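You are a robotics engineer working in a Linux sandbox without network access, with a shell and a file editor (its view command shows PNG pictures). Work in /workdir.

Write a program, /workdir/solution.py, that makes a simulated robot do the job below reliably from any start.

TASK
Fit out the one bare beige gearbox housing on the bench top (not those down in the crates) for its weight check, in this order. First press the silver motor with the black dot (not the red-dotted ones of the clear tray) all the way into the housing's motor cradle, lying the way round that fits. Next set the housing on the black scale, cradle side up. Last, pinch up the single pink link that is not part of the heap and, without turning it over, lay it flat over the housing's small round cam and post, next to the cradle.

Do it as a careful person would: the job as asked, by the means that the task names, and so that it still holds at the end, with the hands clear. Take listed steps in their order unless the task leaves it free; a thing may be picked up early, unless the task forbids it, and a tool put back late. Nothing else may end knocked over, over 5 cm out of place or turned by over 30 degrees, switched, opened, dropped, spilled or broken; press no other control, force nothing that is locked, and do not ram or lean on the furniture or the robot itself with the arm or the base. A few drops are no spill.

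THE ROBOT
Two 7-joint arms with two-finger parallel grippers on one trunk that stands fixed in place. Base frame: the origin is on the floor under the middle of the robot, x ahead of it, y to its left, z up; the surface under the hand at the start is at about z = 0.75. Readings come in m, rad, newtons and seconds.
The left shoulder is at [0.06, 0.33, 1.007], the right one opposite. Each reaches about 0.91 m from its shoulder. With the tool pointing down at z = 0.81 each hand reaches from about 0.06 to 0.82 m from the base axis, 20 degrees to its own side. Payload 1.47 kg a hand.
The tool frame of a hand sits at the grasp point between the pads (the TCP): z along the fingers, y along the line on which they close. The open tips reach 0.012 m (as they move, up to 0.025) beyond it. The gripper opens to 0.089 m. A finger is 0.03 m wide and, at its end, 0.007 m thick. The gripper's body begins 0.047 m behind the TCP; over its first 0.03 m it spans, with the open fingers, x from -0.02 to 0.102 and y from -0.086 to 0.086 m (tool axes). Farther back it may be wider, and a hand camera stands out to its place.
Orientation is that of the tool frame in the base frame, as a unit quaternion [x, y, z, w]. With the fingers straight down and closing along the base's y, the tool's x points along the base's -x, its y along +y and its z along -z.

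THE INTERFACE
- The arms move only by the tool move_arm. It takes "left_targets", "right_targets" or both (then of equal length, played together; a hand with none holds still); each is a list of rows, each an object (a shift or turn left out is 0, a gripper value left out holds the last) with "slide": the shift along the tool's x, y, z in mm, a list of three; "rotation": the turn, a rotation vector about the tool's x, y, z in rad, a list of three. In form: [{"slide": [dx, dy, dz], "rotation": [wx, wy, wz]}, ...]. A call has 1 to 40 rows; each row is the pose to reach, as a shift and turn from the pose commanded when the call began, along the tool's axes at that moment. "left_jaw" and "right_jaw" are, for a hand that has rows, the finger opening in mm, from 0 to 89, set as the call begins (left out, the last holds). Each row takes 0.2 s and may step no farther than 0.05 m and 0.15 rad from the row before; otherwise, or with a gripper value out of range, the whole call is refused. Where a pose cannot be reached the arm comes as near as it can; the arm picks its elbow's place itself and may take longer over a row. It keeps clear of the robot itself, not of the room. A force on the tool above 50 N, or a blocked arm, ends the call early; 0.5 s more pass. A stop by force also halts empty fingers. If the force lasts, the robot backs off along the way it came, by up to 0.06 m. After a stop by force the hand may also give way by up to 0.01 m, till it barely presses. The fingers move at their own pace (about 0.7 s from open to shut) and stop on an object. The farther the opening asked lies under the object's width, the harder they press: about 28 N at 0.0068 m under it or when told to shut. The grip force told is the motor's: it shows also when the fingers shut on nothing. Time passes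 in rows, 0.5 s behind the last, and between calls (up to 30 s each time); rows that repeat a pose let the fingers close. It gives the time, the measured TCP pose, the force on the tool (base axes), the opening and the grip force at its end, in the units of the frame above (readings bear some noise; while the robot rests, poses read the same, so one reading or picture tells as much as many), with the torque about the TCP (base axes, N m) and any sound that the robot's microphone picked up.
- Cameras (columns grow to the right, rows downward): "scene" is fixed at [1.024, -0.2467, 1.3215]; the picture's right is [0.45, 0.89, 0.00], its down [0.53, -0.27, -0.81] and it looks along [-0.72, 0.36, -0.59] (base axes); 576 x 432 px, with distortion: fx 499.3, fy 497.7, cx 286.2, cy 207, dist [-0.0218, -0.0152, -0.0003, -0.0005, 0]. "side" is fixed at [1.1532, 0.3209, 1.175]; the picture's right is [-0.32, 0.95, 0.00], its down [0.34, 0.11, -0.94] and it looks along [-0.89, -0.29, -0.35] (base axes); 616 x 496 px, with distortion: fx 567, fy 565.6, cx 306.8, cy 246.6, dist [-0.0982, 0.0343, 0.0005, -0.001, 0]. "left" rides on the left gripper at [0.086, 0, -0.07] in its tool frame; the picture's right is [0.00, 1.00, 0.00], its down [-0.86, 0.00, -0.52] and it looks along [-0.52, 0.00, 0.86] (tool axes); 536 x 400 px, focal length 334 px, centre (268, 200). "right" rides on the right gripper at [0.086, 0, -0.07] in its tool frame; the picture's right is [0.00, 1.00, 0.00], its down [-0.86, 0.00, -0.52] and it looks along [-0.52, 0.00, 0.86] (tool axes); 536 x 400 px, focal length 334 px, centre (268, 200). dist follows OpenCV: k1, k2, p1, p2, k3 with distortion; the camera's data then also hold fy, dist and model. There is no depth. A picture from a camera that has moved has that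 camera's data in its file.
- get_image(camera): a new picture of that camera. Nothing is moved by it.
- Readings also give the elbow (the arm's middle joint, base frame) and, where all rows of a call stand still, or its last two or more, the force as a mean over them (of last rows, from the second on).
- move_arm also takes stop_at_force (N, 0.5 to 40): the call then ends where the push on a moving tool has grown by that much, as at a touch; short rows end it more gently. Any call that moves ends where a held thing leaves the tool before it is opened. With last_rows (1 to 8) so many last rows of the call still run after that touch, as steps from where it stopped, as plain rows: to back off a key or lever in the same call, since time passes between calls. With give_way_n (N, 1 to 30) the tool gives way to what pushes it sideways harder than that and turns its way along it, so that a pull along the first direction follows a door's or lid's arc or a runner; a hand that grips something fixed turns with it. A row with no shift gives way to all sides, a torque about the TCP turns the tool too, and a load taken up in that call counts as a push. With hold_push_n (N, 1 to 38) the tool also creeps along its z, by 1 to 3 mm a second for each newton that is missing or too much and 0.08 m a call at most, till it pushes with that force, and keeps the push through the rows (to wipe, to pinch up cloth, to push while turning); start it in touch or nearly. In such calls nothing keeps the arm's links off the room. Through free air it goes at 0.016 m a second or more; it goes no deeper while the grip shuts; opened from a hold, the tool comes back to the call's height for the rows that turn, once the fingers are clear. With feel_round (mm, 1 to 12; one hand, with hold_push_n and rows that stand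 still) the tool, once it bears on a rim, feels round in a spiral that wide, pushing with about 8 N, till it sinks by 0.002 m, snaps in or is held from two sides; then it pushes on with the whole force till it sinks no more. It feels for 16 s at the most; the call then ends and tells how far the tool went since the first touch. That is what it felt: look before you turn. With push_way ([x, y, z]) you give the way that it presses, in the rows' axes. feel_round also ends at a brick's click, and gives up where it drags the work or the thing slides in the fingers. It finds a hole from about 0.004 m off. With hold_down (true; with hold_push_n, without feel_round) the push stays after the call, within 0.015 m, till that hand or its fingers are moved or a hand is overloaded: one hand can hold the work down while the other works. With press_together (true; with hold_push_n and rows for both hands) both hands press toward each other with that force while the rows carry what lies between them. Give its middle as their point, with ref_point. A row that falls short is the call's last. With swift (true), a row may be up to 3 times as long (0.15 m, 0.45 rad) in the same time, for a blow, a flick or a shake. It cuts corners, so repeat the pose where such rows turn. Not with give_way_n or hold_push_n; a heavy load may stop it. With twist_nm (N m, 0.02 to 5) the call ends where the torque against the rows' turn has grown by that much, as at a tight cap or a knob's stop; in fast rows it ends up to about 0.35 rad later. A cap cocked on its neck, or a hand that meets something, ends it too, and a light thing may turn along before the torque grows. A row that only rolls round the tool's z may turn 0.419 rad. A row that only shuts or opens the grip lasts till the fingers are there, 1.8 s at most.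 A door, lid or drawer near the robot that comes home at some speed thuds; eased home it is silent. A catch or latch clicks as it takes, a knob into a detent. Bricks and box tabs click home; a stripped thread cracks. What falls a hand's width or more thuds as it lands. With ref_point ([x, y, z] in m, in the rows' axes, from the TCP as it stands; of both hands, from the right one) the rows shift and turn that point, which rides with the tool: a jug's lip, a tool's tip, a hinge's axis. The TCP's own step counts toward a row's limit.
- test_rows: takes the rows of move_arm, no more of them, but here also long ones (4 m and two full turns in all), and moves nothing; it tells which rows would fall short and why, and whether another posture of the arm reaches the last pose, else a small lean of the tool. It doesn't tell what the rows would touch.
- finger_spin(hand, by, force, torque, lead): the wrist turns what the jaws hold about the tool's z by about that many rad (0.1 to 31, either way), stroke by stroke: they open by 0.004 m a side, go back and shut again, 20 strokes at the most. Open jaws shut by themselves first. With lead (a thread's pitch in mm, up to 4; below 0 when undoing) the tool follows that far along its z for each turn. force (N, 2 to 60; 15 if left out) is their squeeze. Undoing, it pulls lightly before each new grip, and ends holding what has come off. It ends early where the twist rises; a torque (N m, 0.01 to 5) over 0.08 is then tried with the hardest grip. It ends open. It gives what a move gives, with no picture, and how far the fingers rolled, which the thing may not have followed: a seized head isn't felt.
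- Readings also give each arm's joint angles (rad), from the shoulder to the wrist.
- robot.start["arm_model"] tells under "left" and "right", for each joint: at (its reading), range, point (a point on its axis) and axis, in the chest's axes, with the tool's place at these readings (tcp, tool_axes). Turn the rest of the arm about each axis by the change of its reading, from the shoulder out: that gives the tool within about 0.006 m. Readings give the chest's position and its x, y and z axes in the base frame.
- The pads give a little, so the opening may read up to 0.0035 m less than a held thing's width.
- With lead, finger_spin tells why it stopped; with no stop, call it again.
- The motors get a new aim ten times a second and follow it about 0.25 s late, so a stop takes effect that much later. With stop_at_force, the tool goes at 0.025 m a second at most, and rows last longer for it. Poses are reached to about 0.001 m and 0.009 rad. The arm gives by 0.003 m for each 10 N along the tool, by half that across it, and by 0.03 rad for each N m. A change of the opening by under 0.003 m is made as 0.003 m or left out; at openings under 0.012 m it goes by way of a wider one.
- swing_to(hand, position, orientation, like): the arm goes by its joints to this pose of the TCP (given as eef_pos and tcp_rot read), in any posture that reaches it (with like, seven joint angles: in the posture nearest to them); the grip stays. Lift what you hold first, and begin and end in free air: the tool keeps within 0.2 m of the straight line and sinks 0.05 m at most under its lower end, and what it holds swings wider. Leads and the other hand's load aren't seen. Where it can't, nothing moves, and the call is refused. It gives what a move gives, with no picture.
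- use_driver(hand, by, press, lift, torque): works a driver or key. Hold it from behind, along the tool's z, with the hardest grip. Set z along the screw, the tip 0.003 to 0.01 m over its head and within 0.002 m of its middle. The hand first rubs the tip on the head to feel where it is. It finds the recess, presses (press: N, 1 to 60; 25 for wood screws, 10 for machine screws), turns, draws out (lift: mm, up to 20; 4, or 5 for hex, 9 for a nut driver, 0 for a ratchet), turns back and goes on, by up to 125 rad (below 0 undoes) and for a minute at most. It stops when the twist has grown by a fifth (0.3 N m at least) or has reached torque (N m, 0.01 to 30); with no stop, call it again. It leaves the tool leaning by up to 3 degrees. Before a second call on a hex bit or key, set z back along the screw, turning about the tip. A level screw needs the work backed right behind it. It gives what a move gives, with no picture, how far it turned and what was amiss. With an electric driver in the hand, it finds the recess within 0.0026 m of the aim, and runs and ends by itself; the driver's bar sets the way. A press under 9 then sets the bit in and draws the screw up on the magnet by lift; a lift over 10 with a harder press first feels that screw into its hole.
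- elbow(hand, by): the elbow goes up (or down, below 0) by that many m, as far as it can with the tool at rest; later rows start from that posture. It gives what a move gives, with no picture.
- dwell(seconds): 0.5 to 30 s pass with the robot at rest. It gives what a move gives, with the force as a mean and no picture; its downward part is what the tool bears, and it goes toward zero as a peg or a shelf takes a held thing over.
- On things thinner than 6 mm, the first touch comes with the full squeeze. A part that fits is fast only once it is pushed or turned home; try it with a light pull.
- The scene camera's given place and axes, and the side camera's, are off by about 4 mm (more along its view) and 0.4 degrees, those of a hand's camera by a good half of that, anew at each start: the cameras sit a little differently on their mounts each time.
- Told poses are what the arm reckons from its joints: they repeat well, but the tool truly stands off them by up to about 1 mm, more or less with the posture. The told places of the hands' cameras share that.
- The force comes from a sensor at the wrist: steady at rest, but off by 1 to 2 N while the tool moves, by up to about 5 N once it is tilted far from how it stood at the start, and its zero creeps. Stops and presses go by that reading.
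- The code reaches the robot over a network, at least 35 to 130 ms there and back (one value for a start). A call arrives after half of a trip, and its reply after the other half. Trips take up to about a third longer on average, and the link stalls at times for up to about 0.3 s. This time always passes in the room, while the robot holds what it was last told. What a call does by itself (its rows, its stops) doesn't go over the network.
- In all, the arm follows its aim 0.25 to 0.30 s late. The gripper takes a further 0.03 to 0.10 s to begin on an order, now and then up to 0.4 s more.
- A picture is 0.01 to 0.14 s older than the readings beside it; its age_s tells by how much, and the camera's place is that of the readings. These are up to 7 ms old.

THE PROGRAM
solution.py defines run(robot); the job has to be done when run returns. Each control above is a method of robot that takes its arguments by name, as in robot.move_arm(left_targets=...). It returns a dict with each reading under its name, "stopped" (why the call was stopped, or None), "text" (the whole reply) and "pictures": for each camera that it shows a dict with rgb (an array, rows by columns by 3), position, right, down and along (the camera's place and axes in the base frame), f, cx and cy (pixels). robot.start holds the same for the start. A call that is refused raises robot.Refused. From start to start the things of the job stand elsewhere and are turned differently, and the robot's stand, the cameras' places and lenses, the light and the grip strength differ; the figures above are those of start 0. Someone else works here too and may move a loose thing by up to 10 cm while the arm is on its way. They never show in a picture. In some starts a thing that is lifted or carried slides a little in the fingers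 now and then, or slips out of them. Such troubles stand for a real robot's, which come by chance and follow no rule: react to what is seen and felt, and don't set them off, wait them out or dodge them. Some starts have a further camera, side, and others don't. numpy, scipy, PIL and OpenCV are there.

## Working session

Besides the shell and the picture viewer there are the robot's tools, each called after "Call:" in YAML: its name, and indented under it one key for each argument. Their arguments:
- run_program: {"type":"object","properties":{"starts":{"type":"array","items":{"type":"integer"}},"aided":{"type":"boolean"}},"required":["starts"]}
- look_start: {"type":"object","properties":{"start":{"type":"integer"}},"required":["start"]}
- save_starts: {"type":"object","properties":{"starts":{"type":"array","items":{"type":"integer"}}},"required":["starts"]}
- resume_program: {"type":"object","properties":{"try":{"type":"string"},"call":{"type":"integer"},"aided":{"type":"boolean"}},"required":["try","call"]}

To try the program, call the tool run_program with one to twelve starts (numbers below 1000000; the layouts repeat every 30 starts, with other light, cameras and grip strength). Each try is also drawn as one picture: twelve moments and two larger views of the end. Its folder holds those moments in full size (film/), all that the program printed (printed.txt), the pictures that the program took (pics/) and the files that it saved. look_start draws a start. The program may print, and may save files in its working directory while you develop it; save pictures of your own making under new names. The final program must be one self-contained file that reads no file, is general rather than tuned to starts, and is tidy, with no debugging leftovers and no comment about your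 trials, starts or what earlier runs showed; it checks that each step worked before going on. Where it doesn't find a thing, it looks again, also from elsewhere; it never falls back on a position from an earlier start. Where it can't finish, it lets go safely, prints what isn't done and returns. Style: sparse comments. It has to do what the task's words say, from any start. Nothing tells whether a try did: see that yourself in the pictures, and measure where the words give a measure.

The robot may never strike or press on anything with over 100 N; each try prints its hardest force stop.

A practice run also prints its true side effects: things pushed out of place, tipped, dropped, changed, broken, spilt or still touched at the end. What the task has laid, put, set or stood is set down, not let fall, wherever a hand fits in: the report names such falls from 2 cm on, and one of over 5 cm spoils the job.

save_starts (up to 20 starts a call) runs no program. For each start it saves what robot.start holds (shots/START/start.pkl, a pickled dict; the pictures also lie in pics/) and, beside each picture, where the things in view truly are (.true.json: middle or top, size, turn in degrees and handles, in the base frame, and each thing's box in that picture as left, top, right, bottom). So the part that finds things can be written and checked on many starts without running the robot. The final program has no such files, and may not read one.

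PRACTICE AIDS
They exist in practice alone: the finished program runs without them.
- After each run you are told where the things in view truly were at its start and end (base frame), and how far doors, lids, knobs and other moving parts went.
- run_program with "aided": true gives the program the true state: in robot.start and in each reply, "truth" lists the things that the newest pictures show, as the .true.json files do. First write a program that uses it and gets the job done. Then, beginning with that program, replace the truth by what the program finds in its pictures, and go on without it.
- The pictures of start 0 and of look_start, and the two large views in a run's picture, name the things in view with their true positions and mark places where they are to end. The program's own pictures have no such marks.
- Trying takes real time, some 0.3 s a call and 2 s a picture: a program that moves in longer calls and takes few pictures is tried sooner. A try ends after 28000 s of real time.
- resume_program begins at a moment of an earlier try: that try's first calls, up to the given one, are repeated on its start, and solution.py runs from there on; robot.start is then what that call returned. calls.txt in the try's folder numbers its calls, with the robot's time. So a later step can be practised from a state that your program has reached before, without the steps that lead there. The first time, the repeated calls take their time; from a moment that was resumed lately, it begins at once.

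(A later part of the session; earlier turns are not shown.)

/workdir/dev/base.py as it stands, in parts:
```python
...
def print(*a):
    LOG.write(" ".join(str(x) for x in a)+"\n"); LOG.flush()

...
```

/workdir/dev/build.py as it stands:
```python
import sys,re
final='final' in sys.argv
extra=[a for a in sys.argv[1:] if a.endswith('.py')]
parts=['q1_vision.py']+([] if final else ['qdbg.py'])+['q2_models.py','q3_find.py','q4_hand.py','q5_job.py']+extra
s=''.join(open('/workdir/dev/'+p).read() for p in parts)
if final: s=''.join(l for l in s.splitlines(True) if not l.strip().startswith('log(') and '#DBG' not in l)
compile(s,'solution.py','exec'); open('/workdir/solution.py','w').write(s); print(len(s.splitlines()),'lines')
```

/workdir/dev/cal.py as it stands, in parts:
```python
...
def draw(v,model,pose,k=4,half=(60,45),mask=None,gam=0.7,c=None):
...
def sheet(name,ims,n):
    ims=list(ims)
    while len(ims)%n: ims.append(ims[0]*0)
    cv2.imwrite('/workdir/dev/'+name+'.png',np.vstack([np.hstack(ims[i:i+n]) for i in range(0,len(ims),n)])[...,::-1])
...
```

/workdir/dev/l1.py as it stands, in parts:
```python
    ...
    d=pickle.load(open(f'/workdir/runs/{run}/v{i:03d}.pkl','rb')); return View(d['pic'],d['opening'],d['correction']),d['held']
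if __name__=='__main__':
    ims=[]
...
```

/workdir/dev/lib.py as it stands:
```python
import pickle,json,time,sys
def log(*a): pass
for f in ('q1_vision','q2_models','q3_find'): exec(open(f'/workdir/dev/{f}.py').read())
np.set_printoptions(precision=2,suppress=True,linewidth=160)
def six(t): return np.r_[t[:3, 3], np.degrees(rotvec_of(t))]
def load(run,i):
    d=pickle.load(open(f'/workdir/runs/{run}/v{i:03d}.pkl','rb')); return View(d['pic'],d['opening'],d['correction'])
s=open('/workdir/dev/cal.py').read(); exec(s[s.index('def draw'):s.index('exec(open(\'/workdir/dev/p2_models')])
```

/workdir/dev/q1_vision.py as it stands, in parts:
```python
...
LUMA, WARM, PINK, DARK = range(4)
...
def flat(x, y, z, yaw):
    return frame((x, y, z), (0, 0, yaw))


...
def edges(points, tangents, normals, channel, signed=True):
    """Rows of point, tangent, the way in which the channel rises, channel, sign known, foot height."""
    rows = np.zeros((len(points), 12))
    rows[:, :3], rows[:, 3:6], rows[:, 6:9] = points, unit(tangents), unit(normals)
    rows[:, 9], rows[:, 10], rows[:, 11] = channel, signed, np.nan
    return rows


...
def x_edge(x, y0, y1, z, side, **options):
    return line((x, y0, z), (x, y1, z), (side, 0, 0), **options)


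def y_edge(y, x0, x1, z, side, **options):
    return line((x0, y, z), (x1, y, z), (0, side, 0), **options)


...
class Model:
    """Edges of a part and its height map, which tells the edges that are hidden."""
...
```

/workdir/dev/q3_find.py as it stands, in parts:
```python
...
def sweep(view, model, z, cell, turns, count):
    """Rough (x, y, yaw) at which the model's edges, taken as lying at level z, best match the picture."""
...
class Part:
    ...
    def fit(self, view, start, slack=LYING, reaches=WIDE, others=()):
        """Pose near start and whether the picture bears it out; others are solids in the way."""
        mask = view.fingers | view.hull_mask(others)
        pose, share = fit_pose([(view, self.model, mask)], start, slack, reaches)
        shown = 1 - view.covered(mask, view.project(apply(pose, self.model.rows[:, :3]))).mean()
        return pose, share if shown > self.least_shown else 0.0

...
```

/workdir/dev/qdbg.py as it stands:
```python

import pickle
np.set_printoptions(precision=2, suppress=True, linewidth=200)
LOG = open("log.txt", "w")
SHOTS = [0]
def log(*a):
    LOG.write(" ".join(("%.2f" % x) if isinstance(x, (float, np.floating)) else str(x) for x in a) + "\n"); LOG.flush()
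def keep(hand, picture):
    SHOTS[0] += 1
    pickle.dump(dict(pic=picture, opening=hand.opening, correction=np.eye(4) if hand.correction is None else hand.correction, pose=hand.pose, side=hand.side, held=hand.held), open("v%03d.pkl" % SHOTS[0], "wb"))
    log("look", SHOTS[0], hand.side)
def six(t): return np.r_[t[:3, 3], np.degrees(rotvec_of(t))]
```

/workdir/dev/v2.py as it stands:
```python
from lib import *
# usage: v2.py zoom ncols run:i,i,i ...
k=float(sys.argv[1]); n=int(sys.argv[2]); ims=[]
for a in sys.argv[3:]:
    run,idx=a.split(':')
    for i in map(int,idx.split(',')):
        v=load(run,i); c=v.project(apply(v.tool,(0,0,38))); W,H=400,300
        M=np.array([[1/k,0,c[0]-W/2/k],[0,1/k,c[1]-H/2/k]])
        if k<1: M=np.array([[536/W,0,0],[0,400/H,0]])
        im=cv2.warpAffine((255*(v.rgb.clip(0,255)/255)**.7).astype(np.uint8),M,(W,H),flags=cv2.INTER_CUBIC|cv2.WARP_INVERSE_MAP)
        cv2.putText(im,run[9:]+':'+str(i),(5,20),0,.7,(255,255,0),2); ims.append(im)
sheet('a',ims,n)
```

Call:
run_program:
  starts: [13]
  aided: true

```text
start 13: the program ran to its end; ended at 206 s after 130 calls; force stops 0; side effects: none; picture: runs/025_start13/film.png
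truly, at the start (base frame, m): bare housing middle [0.391, 0.18, 0.761], turned -59.0 degrees; parts scale pan top [0.577, -0.07, 0.768], turned 90.0 degrees; crank link middle [0.333, 0.028, 0.752], turned 97.0 degrees; cam and post top [0.412, 0.176, 0.765], turned -59.0 degrees; parts scale middle [0.595, -0.07, 0.759], turned 90.0 degrees; reject dish middle [0.54, 0.135, 0.762], turned 90.0 degrees; rubber stamp middle [0.65, -0.22, 0.789], turned -180.0 degrees; black-dotted motor middle [0.443, 0.08, 0.757], turned 90.0 degrees; marker pen middle [0.61, 0.13, 0.759], turned 102.0 degrees; ink pad middle [0.575, -0.325, 0.758], turned 90.0 degrees; parts scale tare button middle [0.681, -0.015, 0.769], slid to -0.0 (shut 0.0, open 0.002); toy motor middle [0.725, 0.182, 0.772], turned 92.0 degrees; toy motor middle [0.725, 0.156, 0.772], turned 91.0 degrees; toy motor middle [0.726, 0.132, 0.772], turned 93.0 degrees; toy motor middle [0.727, 0.107, 0.772], turned 92.0 degrees; toy motor middle [0.767, 0.208, 0.772], turned 91.0 degrees
truly, at the end (base frame, m): bare housing middle [0.391, 0.18, 0.761], turned -59.0 degrees; parts scale pan top [0.577, -0.07, 0.768], turned 90.0 degrees; crank link middle [0.506, 0.057, 0.752], turned 76.0 degrees; cam and post top [0.412, 0.176, 0.765], turned -59.0 degrees; black-dotted motor middle [0.415, -0.015, 0.757], turned 42.0 degrees; parts scale middle [0.595, -0.07, 0.759], turned 90.0 degrees; reject dish middle [0.54, 0.135, 0.762], turned 90.0 degrees; rubber stamp middle [0.65, -0.22, 0.789], turned -180.0 degrees; parts scale tare button middle [0.681, -0.015, 0.769], slid to -0.0 (shut 0.0, open 0.002); marker pen middle [0.61, 0.13, 0.759], turned 102.0 degrees; ink pad middle [0.575, -0.325, 0.758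], turned 90.0 degrees; piece counter middle [0.75, 0.015, 0.759], turned 90.0 degrees; count key middle [0.768, 0.006, 0.768], slid to -0.0 (shut 0.0, open 0.002); toy motor middle [0.727, 0.107, 0.772], turned 92.0 degrees; zero key middle [0.768, 0.03, 0.768], slid to -0.0 (shut 0.0, open 0.002); toy motor middle [0.726, 0.132, 0.772], turned 93.0 degrees
truly, parts that move: parts scale tare button slides from 0 (shut) to 2 (open) mm: -0 at the start, -0 to -0 on the way, -0 at the end; contact arm turns from -4 (shut) to 100 (open) degrees: 100 at the start, 100 to 100 on the way, 100 at the end; count key slides from 0 (shut) to 2 (open) mm: -0 at the start, -0 to -0 on the way, -0 at the end; zero key slides from 0 (shut) to 2 (open) mm: -0 at the start, -0 to -0 on the way, -0 at the end
solution.py:1150: RuntimeWarning: Mean of empty slice.
  log("RES link at", pts.mean(0) - (x, y, 0))
  ret = um.true_divide(
```

```bash
cd /workdir/runs; grep "RES" 025*/log.txt | cut -c1-150
```

```text
RES calibrated right [ 0.12 -0.45 -2.14 -0.15 -0.04  0.19] 1.00
RES scale [576.52 -70.42 749.73  -0.04   0.04  -0.  ]
RES calibrated left [-2.2   0.75 -1.36  0.16  0.21 -0.03] 1.00
RES found housing [391.14 179.75 750.     0.     0.   -58.95]
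RES found motor [442.24  80.23 750.     0.     0.    90.07]
RES picked motor 36.40 27.70 [ 0.17 -0.16 -0.32  0.01 -0.    0.31] 0.90
RES grip 36.40 [421.35  -9.88 759.36]
RES release stopped in row 6 (right hand): the force on the tool changed by as much as was asked; the commanded pose now lies on the row's line, as fa
RES after 12
RES grip 36.40 [420.2   -9.87 759.21]
RES release stopped in row 7 (right hand): the force on the tool changed by as much as was asked; the commanded pose now lies on the row's line, as fa
RES after 15
RES grip 36.40 [419.4  -10.1  758.19]
RES release stopped in row 3 (right hand): the force on the tool changed by as much as was asked; the commanded pose now lies on the row's line, as fa
RES after 18
RES grip 36.40 [420.97  -9.4  758.8 ]
RES release stopped in row 6 (right hand): the force on the tool changed by as much as was asked; the commanded pose now lies on the row's line, as fa
RES after 21
RES found link [333.36  26.52 750.     0.     0.    97.37]
RES picked link 29.20 26.20 [ 0.44  0.59 -0.    0.01  0.    0.08] 0.83
RES grip 21.20 [420.74 -88.87 752.48]
RES release None [420.53 -89.16 775.99]
RES after 28
RES link at [nan nan nan]
```

```bash
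cd /workdir/dev; python v2.py 1.6 4 025_start13:11,12,14,15,17,18,20,21,26,27,28,10
```

```text
(no output)
```

View /workdir/dev/a.png

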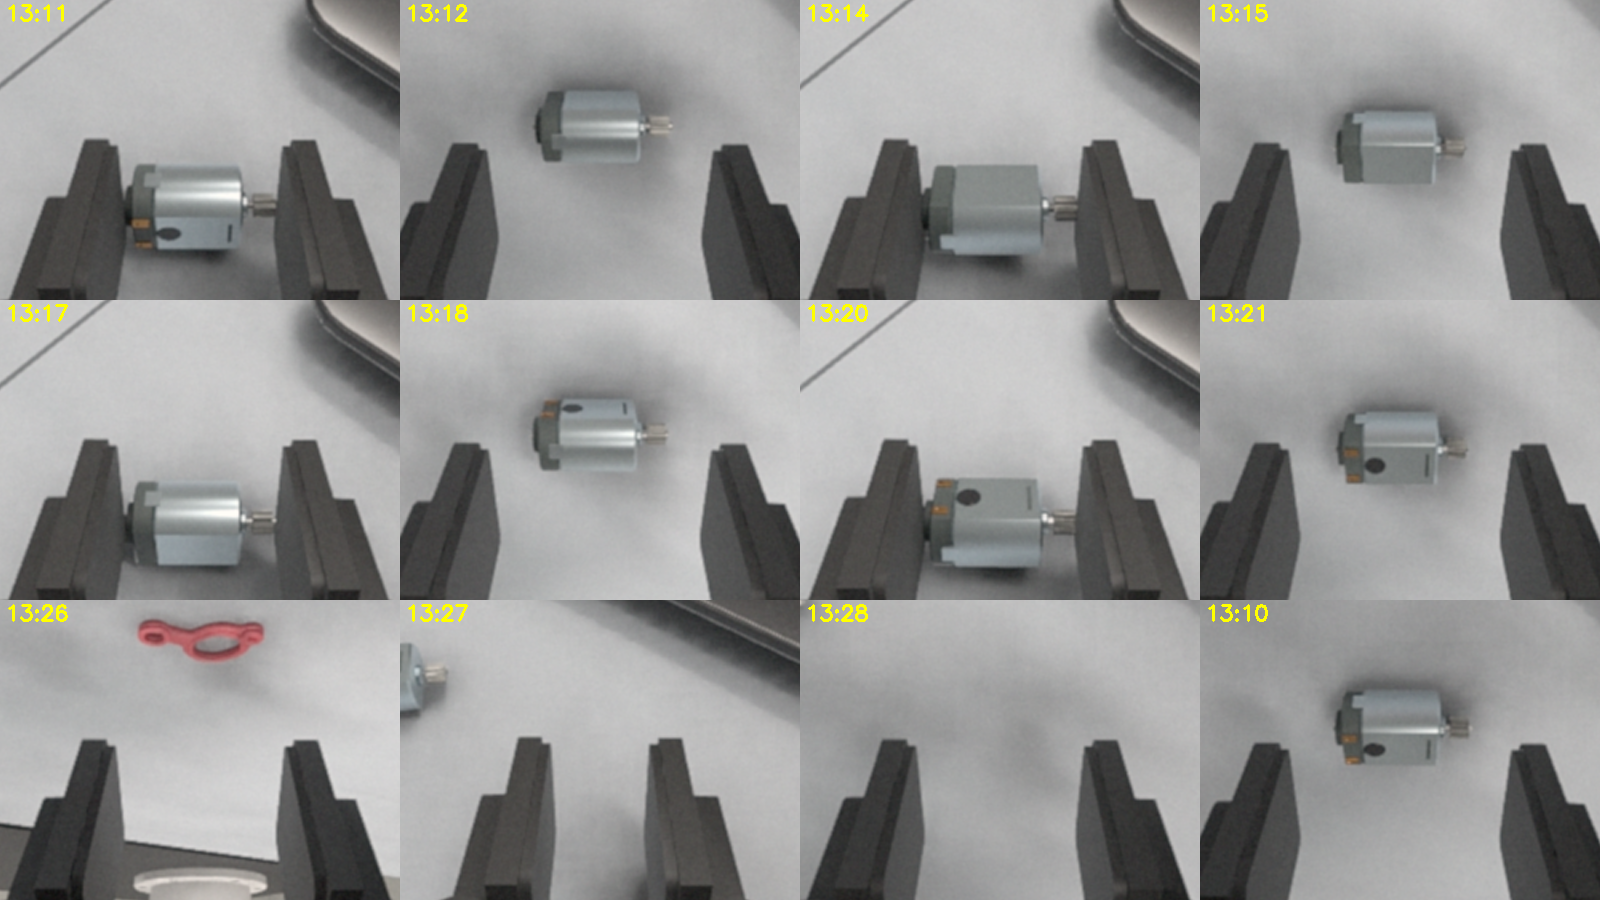

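```bash
cd /workdir/dev; cat > r1.py <<'E'
from lib import *
def hoop(y,side,signed=True,channel=DARK,r=8.7,span=50):
    a=np.radians(np.arange(-span,span+1,10.))
    out=np.stack([np.sin(a),0*a,np.cos(a)],-1)
    return edges((0,y,8.7)+r*out,np.cross((0,1,0),out),(0,side,0),channel,signed)
def build(x,arg=None):
    y1,y2,y3,y4,w,pw=x
    return Model([hoop(y1,1),hoop(y2,-1),hoop(y3,1,False),y_edge(y4,-2,2,9.5,1,channel=DARK),
      *[rows for s in (-1,1) for rows in (x_edge(w*s,12,14.5,8.7,-s,channel=DARK,pitch=.8),x_edge(pw*s,-18,-13,8.7,-s,channel=DARK,pitch=.8),x_edge(w*s,-7,8,8.7,-s,channel=DARK,pitch=3))]])
x=[10.2,15.3,-8.7,-18.4,9.5,2.5]
class Rolled(Motor):
    top=14.; model=build(x); sure=0.
    def genuine(self,v,p): return True
R=Rolled()
S=[('025_start13',i,750) for i in (10,12,15,18,21)]+[('024_start5',37,750),('024_start5',38,750),('024_start9',43,760),('024_start9',46,760),('024_start9',47,760),('024_start9',41,760),('024_start13',28,760)]
if __name__=='__main__':
    ims=[]
    for run,i,z in S:
        v=load(run,i)
        F=[R.fit(v,flat(a,b,z,c),(5,5,3,.002 if z==750 else .3,.002,.3),reaches=(5,3,2,1.5,1.5)) for a,b,c in sweep(v,R.model,z+R.top,R.cell,R.turns,R.tries)]
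        o=np.argsort([-f[1] for f in F]); p=F[o[0]][0]
        print(run,i,six(p),np.array([F[k][1] for k in o[:6]]),o[:3])
        ims.append(draw(v,R.model,p,k=2.5,half=(80,60)))
    sheet('a',ims,4)
E
python r1.py
```

```text
025_start13 10 [347.25  49.76 747.44  -0.     0.    -0.6 ] [0.36 0.31 0.29 0.26 0.26 0.23] [7 8 1]
025_start13 12 [422.64  -9.21 751.59  -0.     0.    38.26] [0.39 0.28 0.25 0.21 0.2  0.2 ] [ 1  0 13]
025_start13 15 [414.69 -13.39 749.08   0.     0.    50.37] [0.26 0.25 0.22 0.2  0.2  0.2 ] [ 0  4 14]
025_start13 18 [423.47  -5.47 755.26  -0.    -0.    35.88] [0.27 0.25 0.22 0.21 0.21 0.19] [ 0 16 12]
025_start13 21 [ 397.15    2.42  749.27    0.      0.   -137.76] [0.39 0.23 0.21 0.2  0.19 0.19] [15  0  6]
024_start5 37 [450.56 148.68 744.    -0.01  -0.01  81.66] [0.44 0.36 0.34 0.33 0.33 0.32] [14  9  8]
024_start5 38 [481.83 179.13 751.06  -0.    -0.    82.95] [0.56 0.51 0.47 0.46 0.42 0.41] [ 0 19  7]
024_start9 43 [431.73 153.65 758.74  -1.04   0.46 -47.25] [0.37 0.37 0.37 0.35 0.34 0.34] [ 9  3 10]
024_start9 46 [423.54 181.45 762.01  -2.6   -8.03 147.21] [0.37 0.36 0.35 0.34 0.33 0.32] [ 2  6 16]
024_start9 47 [417.39 172.71 758.91 -16.2   -3.44  28.17] [0.59 0.5  0.49 0.46 0.46 0.45] [ 0  2 17]
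024_start9 41 [418.69 165.74 758.39  -3.92  -1.74  48.46] [0.4  0.38 0.36 0.35 0.34 0.34] [ 4  1 14]
024_start13 28 [399.63 137.97 758.02   2.16  -0.96 -48.99] [0.36 0.34 0.34 0.32 0.32 0.31] [ 9 18  0]
```

View /workdir/dev/a.png

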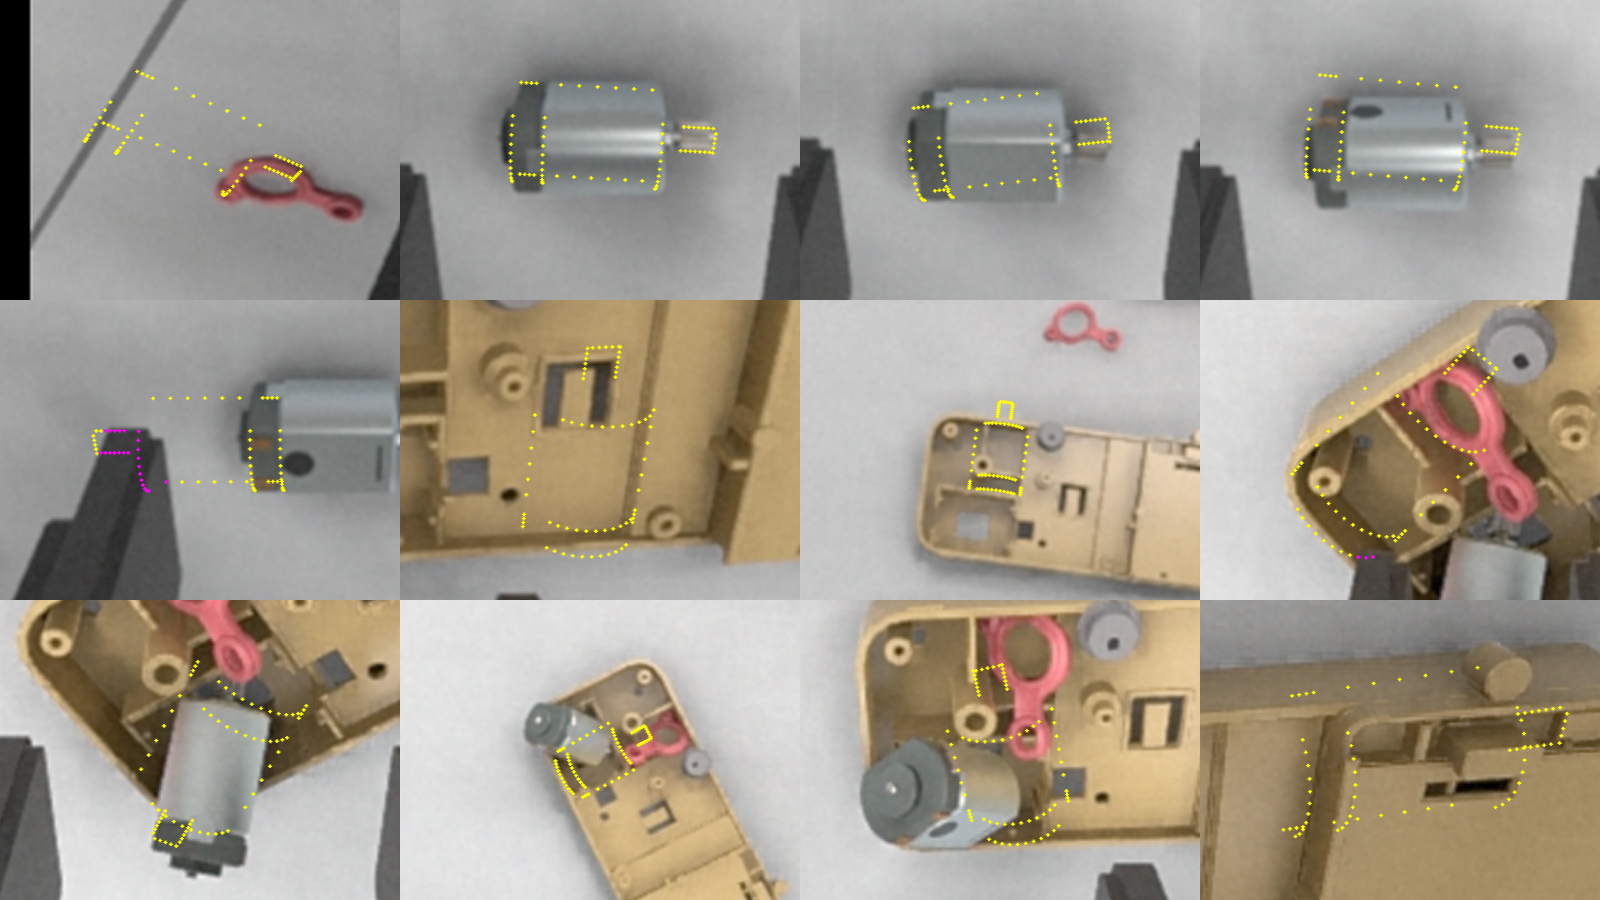

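```bash
cd /workdir/dev; wc -l q*.py build.py; cat q1_vision.py
```

```text
  321 q1_vision.py
   81 q2_models.py
  156 q3_find.py
  206 q4_hand.py
  343 q5_job.py
   12 qdbg.py
    7 build.py
 1126 total
"""Fit the motor into the gearbox housing, set the housing on the scale and lay the link on it.

Lengths are in mm and poses are 4x4 matrices. Parts are located by fitting edge models of them to
the hand cameras' pictures; each camera is calibrated against its own fingers.
"""
import cv2
import numpy as np
from scipy.ndimage import maximum_filter1d
from scipy.spatial.transform import Rotation

UP = np.array([0.0, 0.0, 1.0])
LUMA, WARM, PINK, DARK = range(4)
TABLE, PAN = 750.0, 768.0
PRESS, WEIGH, LAY = STEPS = ("press the motor into its cradle", "set the housing on the scale",
                             "lay the link over the cam and post")


def frame(p=(0, 0, 0), rotvec=(0, 0, 0)):
    t = np.eye(4)
    t[:3, :3] = Rotation.from_rotvec(rotvec).as_matrix()
    t[:3, 3] = p
    return t


def flat(x, y, z, yaw):
    return frame((x, y, z), (0, 0, yaw))


def inv(t):
    out = np.eye(4)
    out[:3, :3] = t[:3, :3].T
    out[:3, 3] = -t[:3, :3].T @ t[:3, 3]
    return out


def apply(t, points):
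    return np.asarray(points, float) @ t[:3, :3].T + t[:3, 3]


def rotvec_of(t):
    return Rotation.from_matrix(t[:3, :3]).as_rotvec()


def yaw_of(t):
    return np.arctan2(t[1, 0], t[0, 0])


def tilt_of(t):
    return np.arccos(np.clip(abs(t[2, 2]), 0, 1))


def wrap(angle):
    return (angle + np.pi) % (2 * np.pi) - np.pi


def unit(v):
    v = np.asarray(v, float)
    return v / (np.linalg.norm(v, axis=-1, keepdims=True) + 1e-12)


def raised(pose, z):
    return frame((0, 0, z)) @ pose


def levelled(pose, z=None):
    return flat(*pose[:2, 3], pose[2, 3] if z is None else z, yaw_of(pose))


def spacing(a, b):
    return np.linalg.norm(a[:2, 3] - b[:2, 3])


DOWN = frame(rotvec=(np.pi, 0, 0))
MOUNT = frame((85.7, 0, -70.5), (0, -0.5436, 0)) @ flat(0, 0, 0, np.pi / 2)


def pointing_down(x, y, z, heading):
    """Tool pose with the fingers down and the camera on the side that heading points to."""
    return flat(x, y, z, heading) @ DOWN


def overhead(x, y, height):
    """Tool pose at which the hand's camera looks straight down from that height over the table."""
    return flat(x, y, TABLE + height, -np.pi / 2) @ DOWN @ inv(MOUNT)


def tip_reach(opening):
    """How far the finger tips stand beyond the TCP; they swing on 55 mm links."""
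    return np.sqrt(55.0 ** 2 - (opening / 2 - 9.3) ** 2) - 29.6


# ---------------------------------------------------------------- edge models

def edges(points, tangents, normals, channel, signed=True):
    """Rows of point, tangent, the way in which the channel rises, channel, sign known, foot height."""
    rows = np.zeros((len(points), 12))
    rows[:, :3], rows[:, 3:6], rows[:, 6:9] = points, unit(tangents), unit(normals)
    rows[:, 9], rows[:, 10], rows[:, 11] = channel, signed, np.nan
    return rows


def line(a, b, normal, channel=LUMA, signed=True, pitch=1.0):
    a, b = np.array(a, float), np.array(b, float)
    count = max(2, int(np.linalg.norm(b - a) / pitch) + 1)
    return edges(np.linspace(a, b, count), b - a, normal, channel, signed)


def x_edge(x, y0, y1, z, side, **options):
    return line((x, y0, z), (x, y1, z), (side, 0, 0), **options)


def y_edge(y, x0, x1, z, side, **options):
    return line((x0, y, z), (x1, y, z), (0, side, 0), **options)


def arc(x, y, z, r, side, start=0, end=360, channel=LUMA, signed=True, pitch=0.6):
    count = max(4, int(np.radians(end - start) * r / pitch))
    a = np.radians(start + (np.arange(count) + 0.5) * (end - start) / count)
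    out = np.stack([np.cos(a), np.sin(a), 0 * a], -1)
    return edges((x, y, z) + r * out, np.cross(UP, out), side * out, channel, signed)


def outline(rows, channel, foot=0.0):
    """Make top edges of upright walls into a silhouette, seen at the foot where they face the camera."""
    rows = np.vstack(rows)
    rows[:, 9], rows[:, 11] = channel, foot
    return rows


class Model:
    """Edges of a part and its height map, which tells the edges that are hidden."""

    def __init__(self, rows, height=None):
        self.rows = np.vstack(rows)
        self.height = height

    def seen_from(self, eye):
        rows = self.rows.copy()
        sil = ~np.isnan(rows[:, 11])
        facing = sil & (np.sum((eye - rows[:, :3]) * rows[:, 6:9], 1) < 0)
        rows[facing, 2] = rows[facing, 11]
        if self.height is None:
            return rows
        start = rows[:, :3] - 0.5 * sil[:, None] * rows[:, 6:9]
        ray = eye - start
        ray /= np.maximum(ray[:, 2:], 1e-3)
        rise = np.arange(-19.0, 19.0, 0.4)
        path = start[:, None] + rise[None, :, None] * ray[:, None]
        inside = (self.height(path[..., 0], path[..., 1]) > path[..., 2] + 0.15) & (path[..., 2] > 0)
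        return rows[~(inside & (sil[:, None] | (rise > 0.7))).any(1)]


def height_map(shapes, half=70.0, cell=0.2):
    """shapes are (mask function, height) pairs; later ones overwrite earlier ones."""
    x, y = np.meshgrid(*[np.arange(-half, half, cell)] * 2)
    grid = np.zeros(x.shape, np.float32)
    for mask, z in shapes:
        grid[mask(x, y)] = z

    def height(px, py):
        col, row = (np.clip(np.round((v + half) / cell), 0, len(grid) - 1).astype(int) for v in (px, py))
        return grid[row, col]
    return height


def box(x0, x1, y0, y1, r=0.0):
    return lambda x, y: np.hypot(x - np.clip(x, x0 + r, x1 - r), y - np.clip(y, y0 + r, y1 - r)) <= r


def disc(cx, cy, r):
    return lambda x, y: np.hypot(x - cx, y - cy) <= r


# ---------------------------------------------------------------- pictures

class View:
    """A hand camera's picture, with the poses of the camera and the tool when it was taken."""

    def __init__(self, picture, opening, correction=np.eye(4)):
        told = np.eye(4)
        axes = np.array([picture[k] for k in ("right", "down", "along")], float).T
        told[:3, :3] = Rotation.from_matrix(axes).as_matrix()
        told[:3, 3] = 1000 * np.asarray(picture["position"])
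        self.tool = told @ inv(MOUNT)
        self.camera = told @ correction
        self.opening = opening
        self.f = picture["f"]
        self.centre = np.array([picture["cx"], picture["cy"]]) - 0.5
        rgb = cv2.GaussianBlur(np.asarray(picture["rgb"], np.float32), (0, 0), 0.5)
        self.size = np.array(rgb.shape[1::-1])
        self.rgb = rgb * self.white_balance(rgb)
        r, g, b = np.moveaxis(self.rgb, -1, 0)
        luma = (r + g + b) / 3
        self.channels = [np.ascontiguousarray(c, np.float32) for c in (luma, r - b, r + b - 2 * g, -luma)]
        self.fingers = self.finger_mask()

    @staticmethod
    def white_balance(rgb):
        pixels = rgb[::4, ::4].reshape(-1, 3)
        top = pixels.max(1)
        pale = pixels[(top - pixels.min(1) < 0.28 * top) & (top > 70) & (top < 250)]
        if len(pale) < 300:
            return np.ones(3, np.float32)
        tint = np.median(pale / pale.mean(1, keepdims=True), 0)
        return (1 / tint).astype(np.float32)

    def project(self, points):
        q = apply(inv(self.camera), points)
        return self.f * q[..., :2] / np.maximum(q[..., 2:], 1.0) + self.centre

    def ground(self, pixels, z):
        """Where the rays through pixels meet the level z."""
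        pixels = np.asarray(pixels, float)
        rays = np.concatenate([(pixels - self.centre) / self.f, np.ones_like(pixels[..., :1])], -1)
        rays = rays @ self.camera[:3, :3].T
        return self.camera[:3, 3] + rays * (z - self.camera[2, 3]) / np.minimum(rays[..., 2:], -1e-3)

    def hull_mask(self, solids, grow=2):
        mask = np.zeros(self.size[::-1], np.uint8)
        for corners in solids:
            pixels = np.clip(self.project(corners), -3000, 3000).astype(np.float32)
            cv2.fillConvexPoly(mask, np.round(cv2.convexHull(pixels)).astype(np.int32), 1)
        return cv2.dilate(mask, np.ones((2 * grow + 1,) * 2, np.uint8)) > 0

    def finger_mask(self):
        y, z = self.opening / 2, tip_reach(self.opening)
        blocks = [(15, y + 2, y + 7, z, z - 40), (14, y, y + 2, z - 1, z - 40), (9, y + 2, y + 15, z - 10, z - 45)]
        solids = [corners_of(-x, x, s * y0, s * y1, z1, z0) for x, y0, y1, z0, z1 in blocks for s in (-1, 1)]
        for s in (-1, 1):
            knuckle = corners_of(-20, 20, s * (y + 1), s * (y + 21), z - 45, z - 31)
            solids.append(np.vstack([knuckle, corners_of(-20, 20, s * 12, s * 50, -50, -48)]))
        solids.append(corners_of(-30, 30, -60, 60, -60, -42))
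        return self.hull_mask([apply(self.tool, s) for s in solids], grow=1)

    def covered(self, mask, pixels):
        inside = np.all((pixels > 2) & (pixels < self.size - 3), -1)
        cols, rows = np.moveaxis(np.clip(np.round(pixels), 0, self.size - 1).astype(int), -1, 0)
        return ~inside | mask[rows, cols]

    def sample(self, image, pixels):
        pixels = pixels.astype(np.float32)
        return cv2.remap(image, pixels[..., 0], pixels[..., 1], cv2.INTER_CUBIC, borderMode=cv2.BORDER_REPLICATE)


def corners_of(x0, x1, y0, y1, z0, z1):
    return np.array([(x, y, z) for x in (x0, x1) for y in (y0, y1) for z in (z0, z1)], float)


def project_edges(view, rows, pose):
    """Pixels of model edge points, with the picture directions along and across the edges."""
    points = apply(pose, rows[:, :3])
    pixels = view.project(points)
    along = unit(view.project(points + 0.2 * rows[:, 3:6] @ pose[:3, :3].T) - pixels)
    side = view.project(points + 0.2 * rows[:, 6:9] @ pose[:3, :3].T) - pixels
    across = along[:, ::-1] * (1, -1)
    return pixels, along, across * np.sign(np.sum(across * side, 1) + 1e-12)[:, None]


def match_edges(view, rows, pose, reach, mask):
    """For each model edge point, the nearest strong picture edge across it, within reach pixels."""
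    pixels, along, across = project_edges(view, rows, pose)
    keep = ~view.covered(mask, pixels)
    rows, pixels, along, across = rows[keep], pixels[keep], along[keep], across[keep]
    if not len(rows):
        return rows, pixels, across, np.zeros(0)
    steps = np.arange(-reach - 1, reach + 1.01, 0.25)
    probe = pixels[:, None] + steps[None, :, None] * across[:, None]
    profile = np.zeros(probe.shape[:2], np.float32)
    for channel in np.unique(rows[:, 9]).astype(int):
        own = rows[:, 9] == channel
        profile[own] = sum(view.sample(view.channels[channel], probe[own] + k * along[own, None])
                           for k in (-0.6, 0.6)) / 2
    level = view.sample(view.channels[LUMA], probe).mean(1, keepdims=True) + 25
    slope = (profile[:, 4:] - profile[:, :-4]) / level
    slope = np.where(rows[:, 10:11] > 0, slope, np.abs(slope))
    left, mid, right = slope[:, :-2], slope[:, 1:-1], slope[:, 2:]
    steps = steps[3:-3]
    peak = (mid >= left) & (mid > right) & ~view.covered(mask, probe[:, 3:-3])
    merit = np.where(peak, mid, 0).clip(0) * np.exp(-0.5 * (steps / (0.8 * reach)) ** 2)
    pick = (np.arange(len(rows)), merit.argmax(1))
    bend = np.minimum(left[pick] - 2 * mid[pick] + right[pick], -1e-9)
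    offset = steps[pick[1]] + 0.25 * np.clip(0.5 * (left[pick] - right[pick]) / bend, -1, 1)
    weight = np.where(merit[pick] > 0, np.clip((mid[pick] - 0.03) / 0.1, 0, 1), 0)
    return rows, pixels + offset[:, None] * across, across, weight


def fit_pose(sights, start, slack, reaches=(5, 3, 2, 1.5, 1.5), prior=None):
    """Fit a pose to (view, model, mask) sights. slack bounds its shift and turn from prior, in its own axes.

    Returns the pose and the share of the visible model edges that the pictures bear out.
    """
    pose = start.copy()
    prior = start if prior is None else prior
    stiffness = np.diag(1 / np.square(slack))
    share = 0.0
    for reach in reaches:
        matches = []
        for view, model, mask in sights:
            rows = model.seen_from(apply(inv(pose), view.camera[:3, 3]))
            matches.append((view, *match_edges(view, rows, pose, reach, mask)))
        if sum(len(m[1]) for m in matches) < 12:
            return pose, 0.0
        for scale in np.geomspace(reach, max(0.3, reach / 5), 5):
            away = inv(prior) @ pose
            lhs, rhs = stiffness.copy(), stiffness @ np.r_[away[:3, 3], rotvec_of(away)]
            agreed = []
            for view, rows, found, across, weight in matches:
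                to_camera = inv(view.camera) @ pose
                q = apply(to_camera, rows[:, :3])
                error = np.sum((view.f * q[:, :2] / q[:, 2:] + view.centre - found) * across, 1)
                pull = np.c_[across, -np.sum(across * q[:, :2], 1) / q[:, 2]] * view.f / q[:, 2:]
                pull = pull @ to_camera[:3, :3]
                jacobian = np.c_[pull, np.cross(rows[:, :3], pull)]
                w = weight / (1 + (error / scale) ** 2) ** 2 / 0.6 ** 2
                lhs += jacobian.T @ (w[:, None] * jacobian)
                rhs += jacobian.T @ (w * error)
                agreed.append(np.minimum(1, 2 * weight) * (np.abs(error) < 0.7))
            step = -np.linalg.solve(lhs, rhs)
            pose = pose @ frame(step[:3], step[3:])
            share = np.concatenate(agreed).mean()
    return pose, share
```

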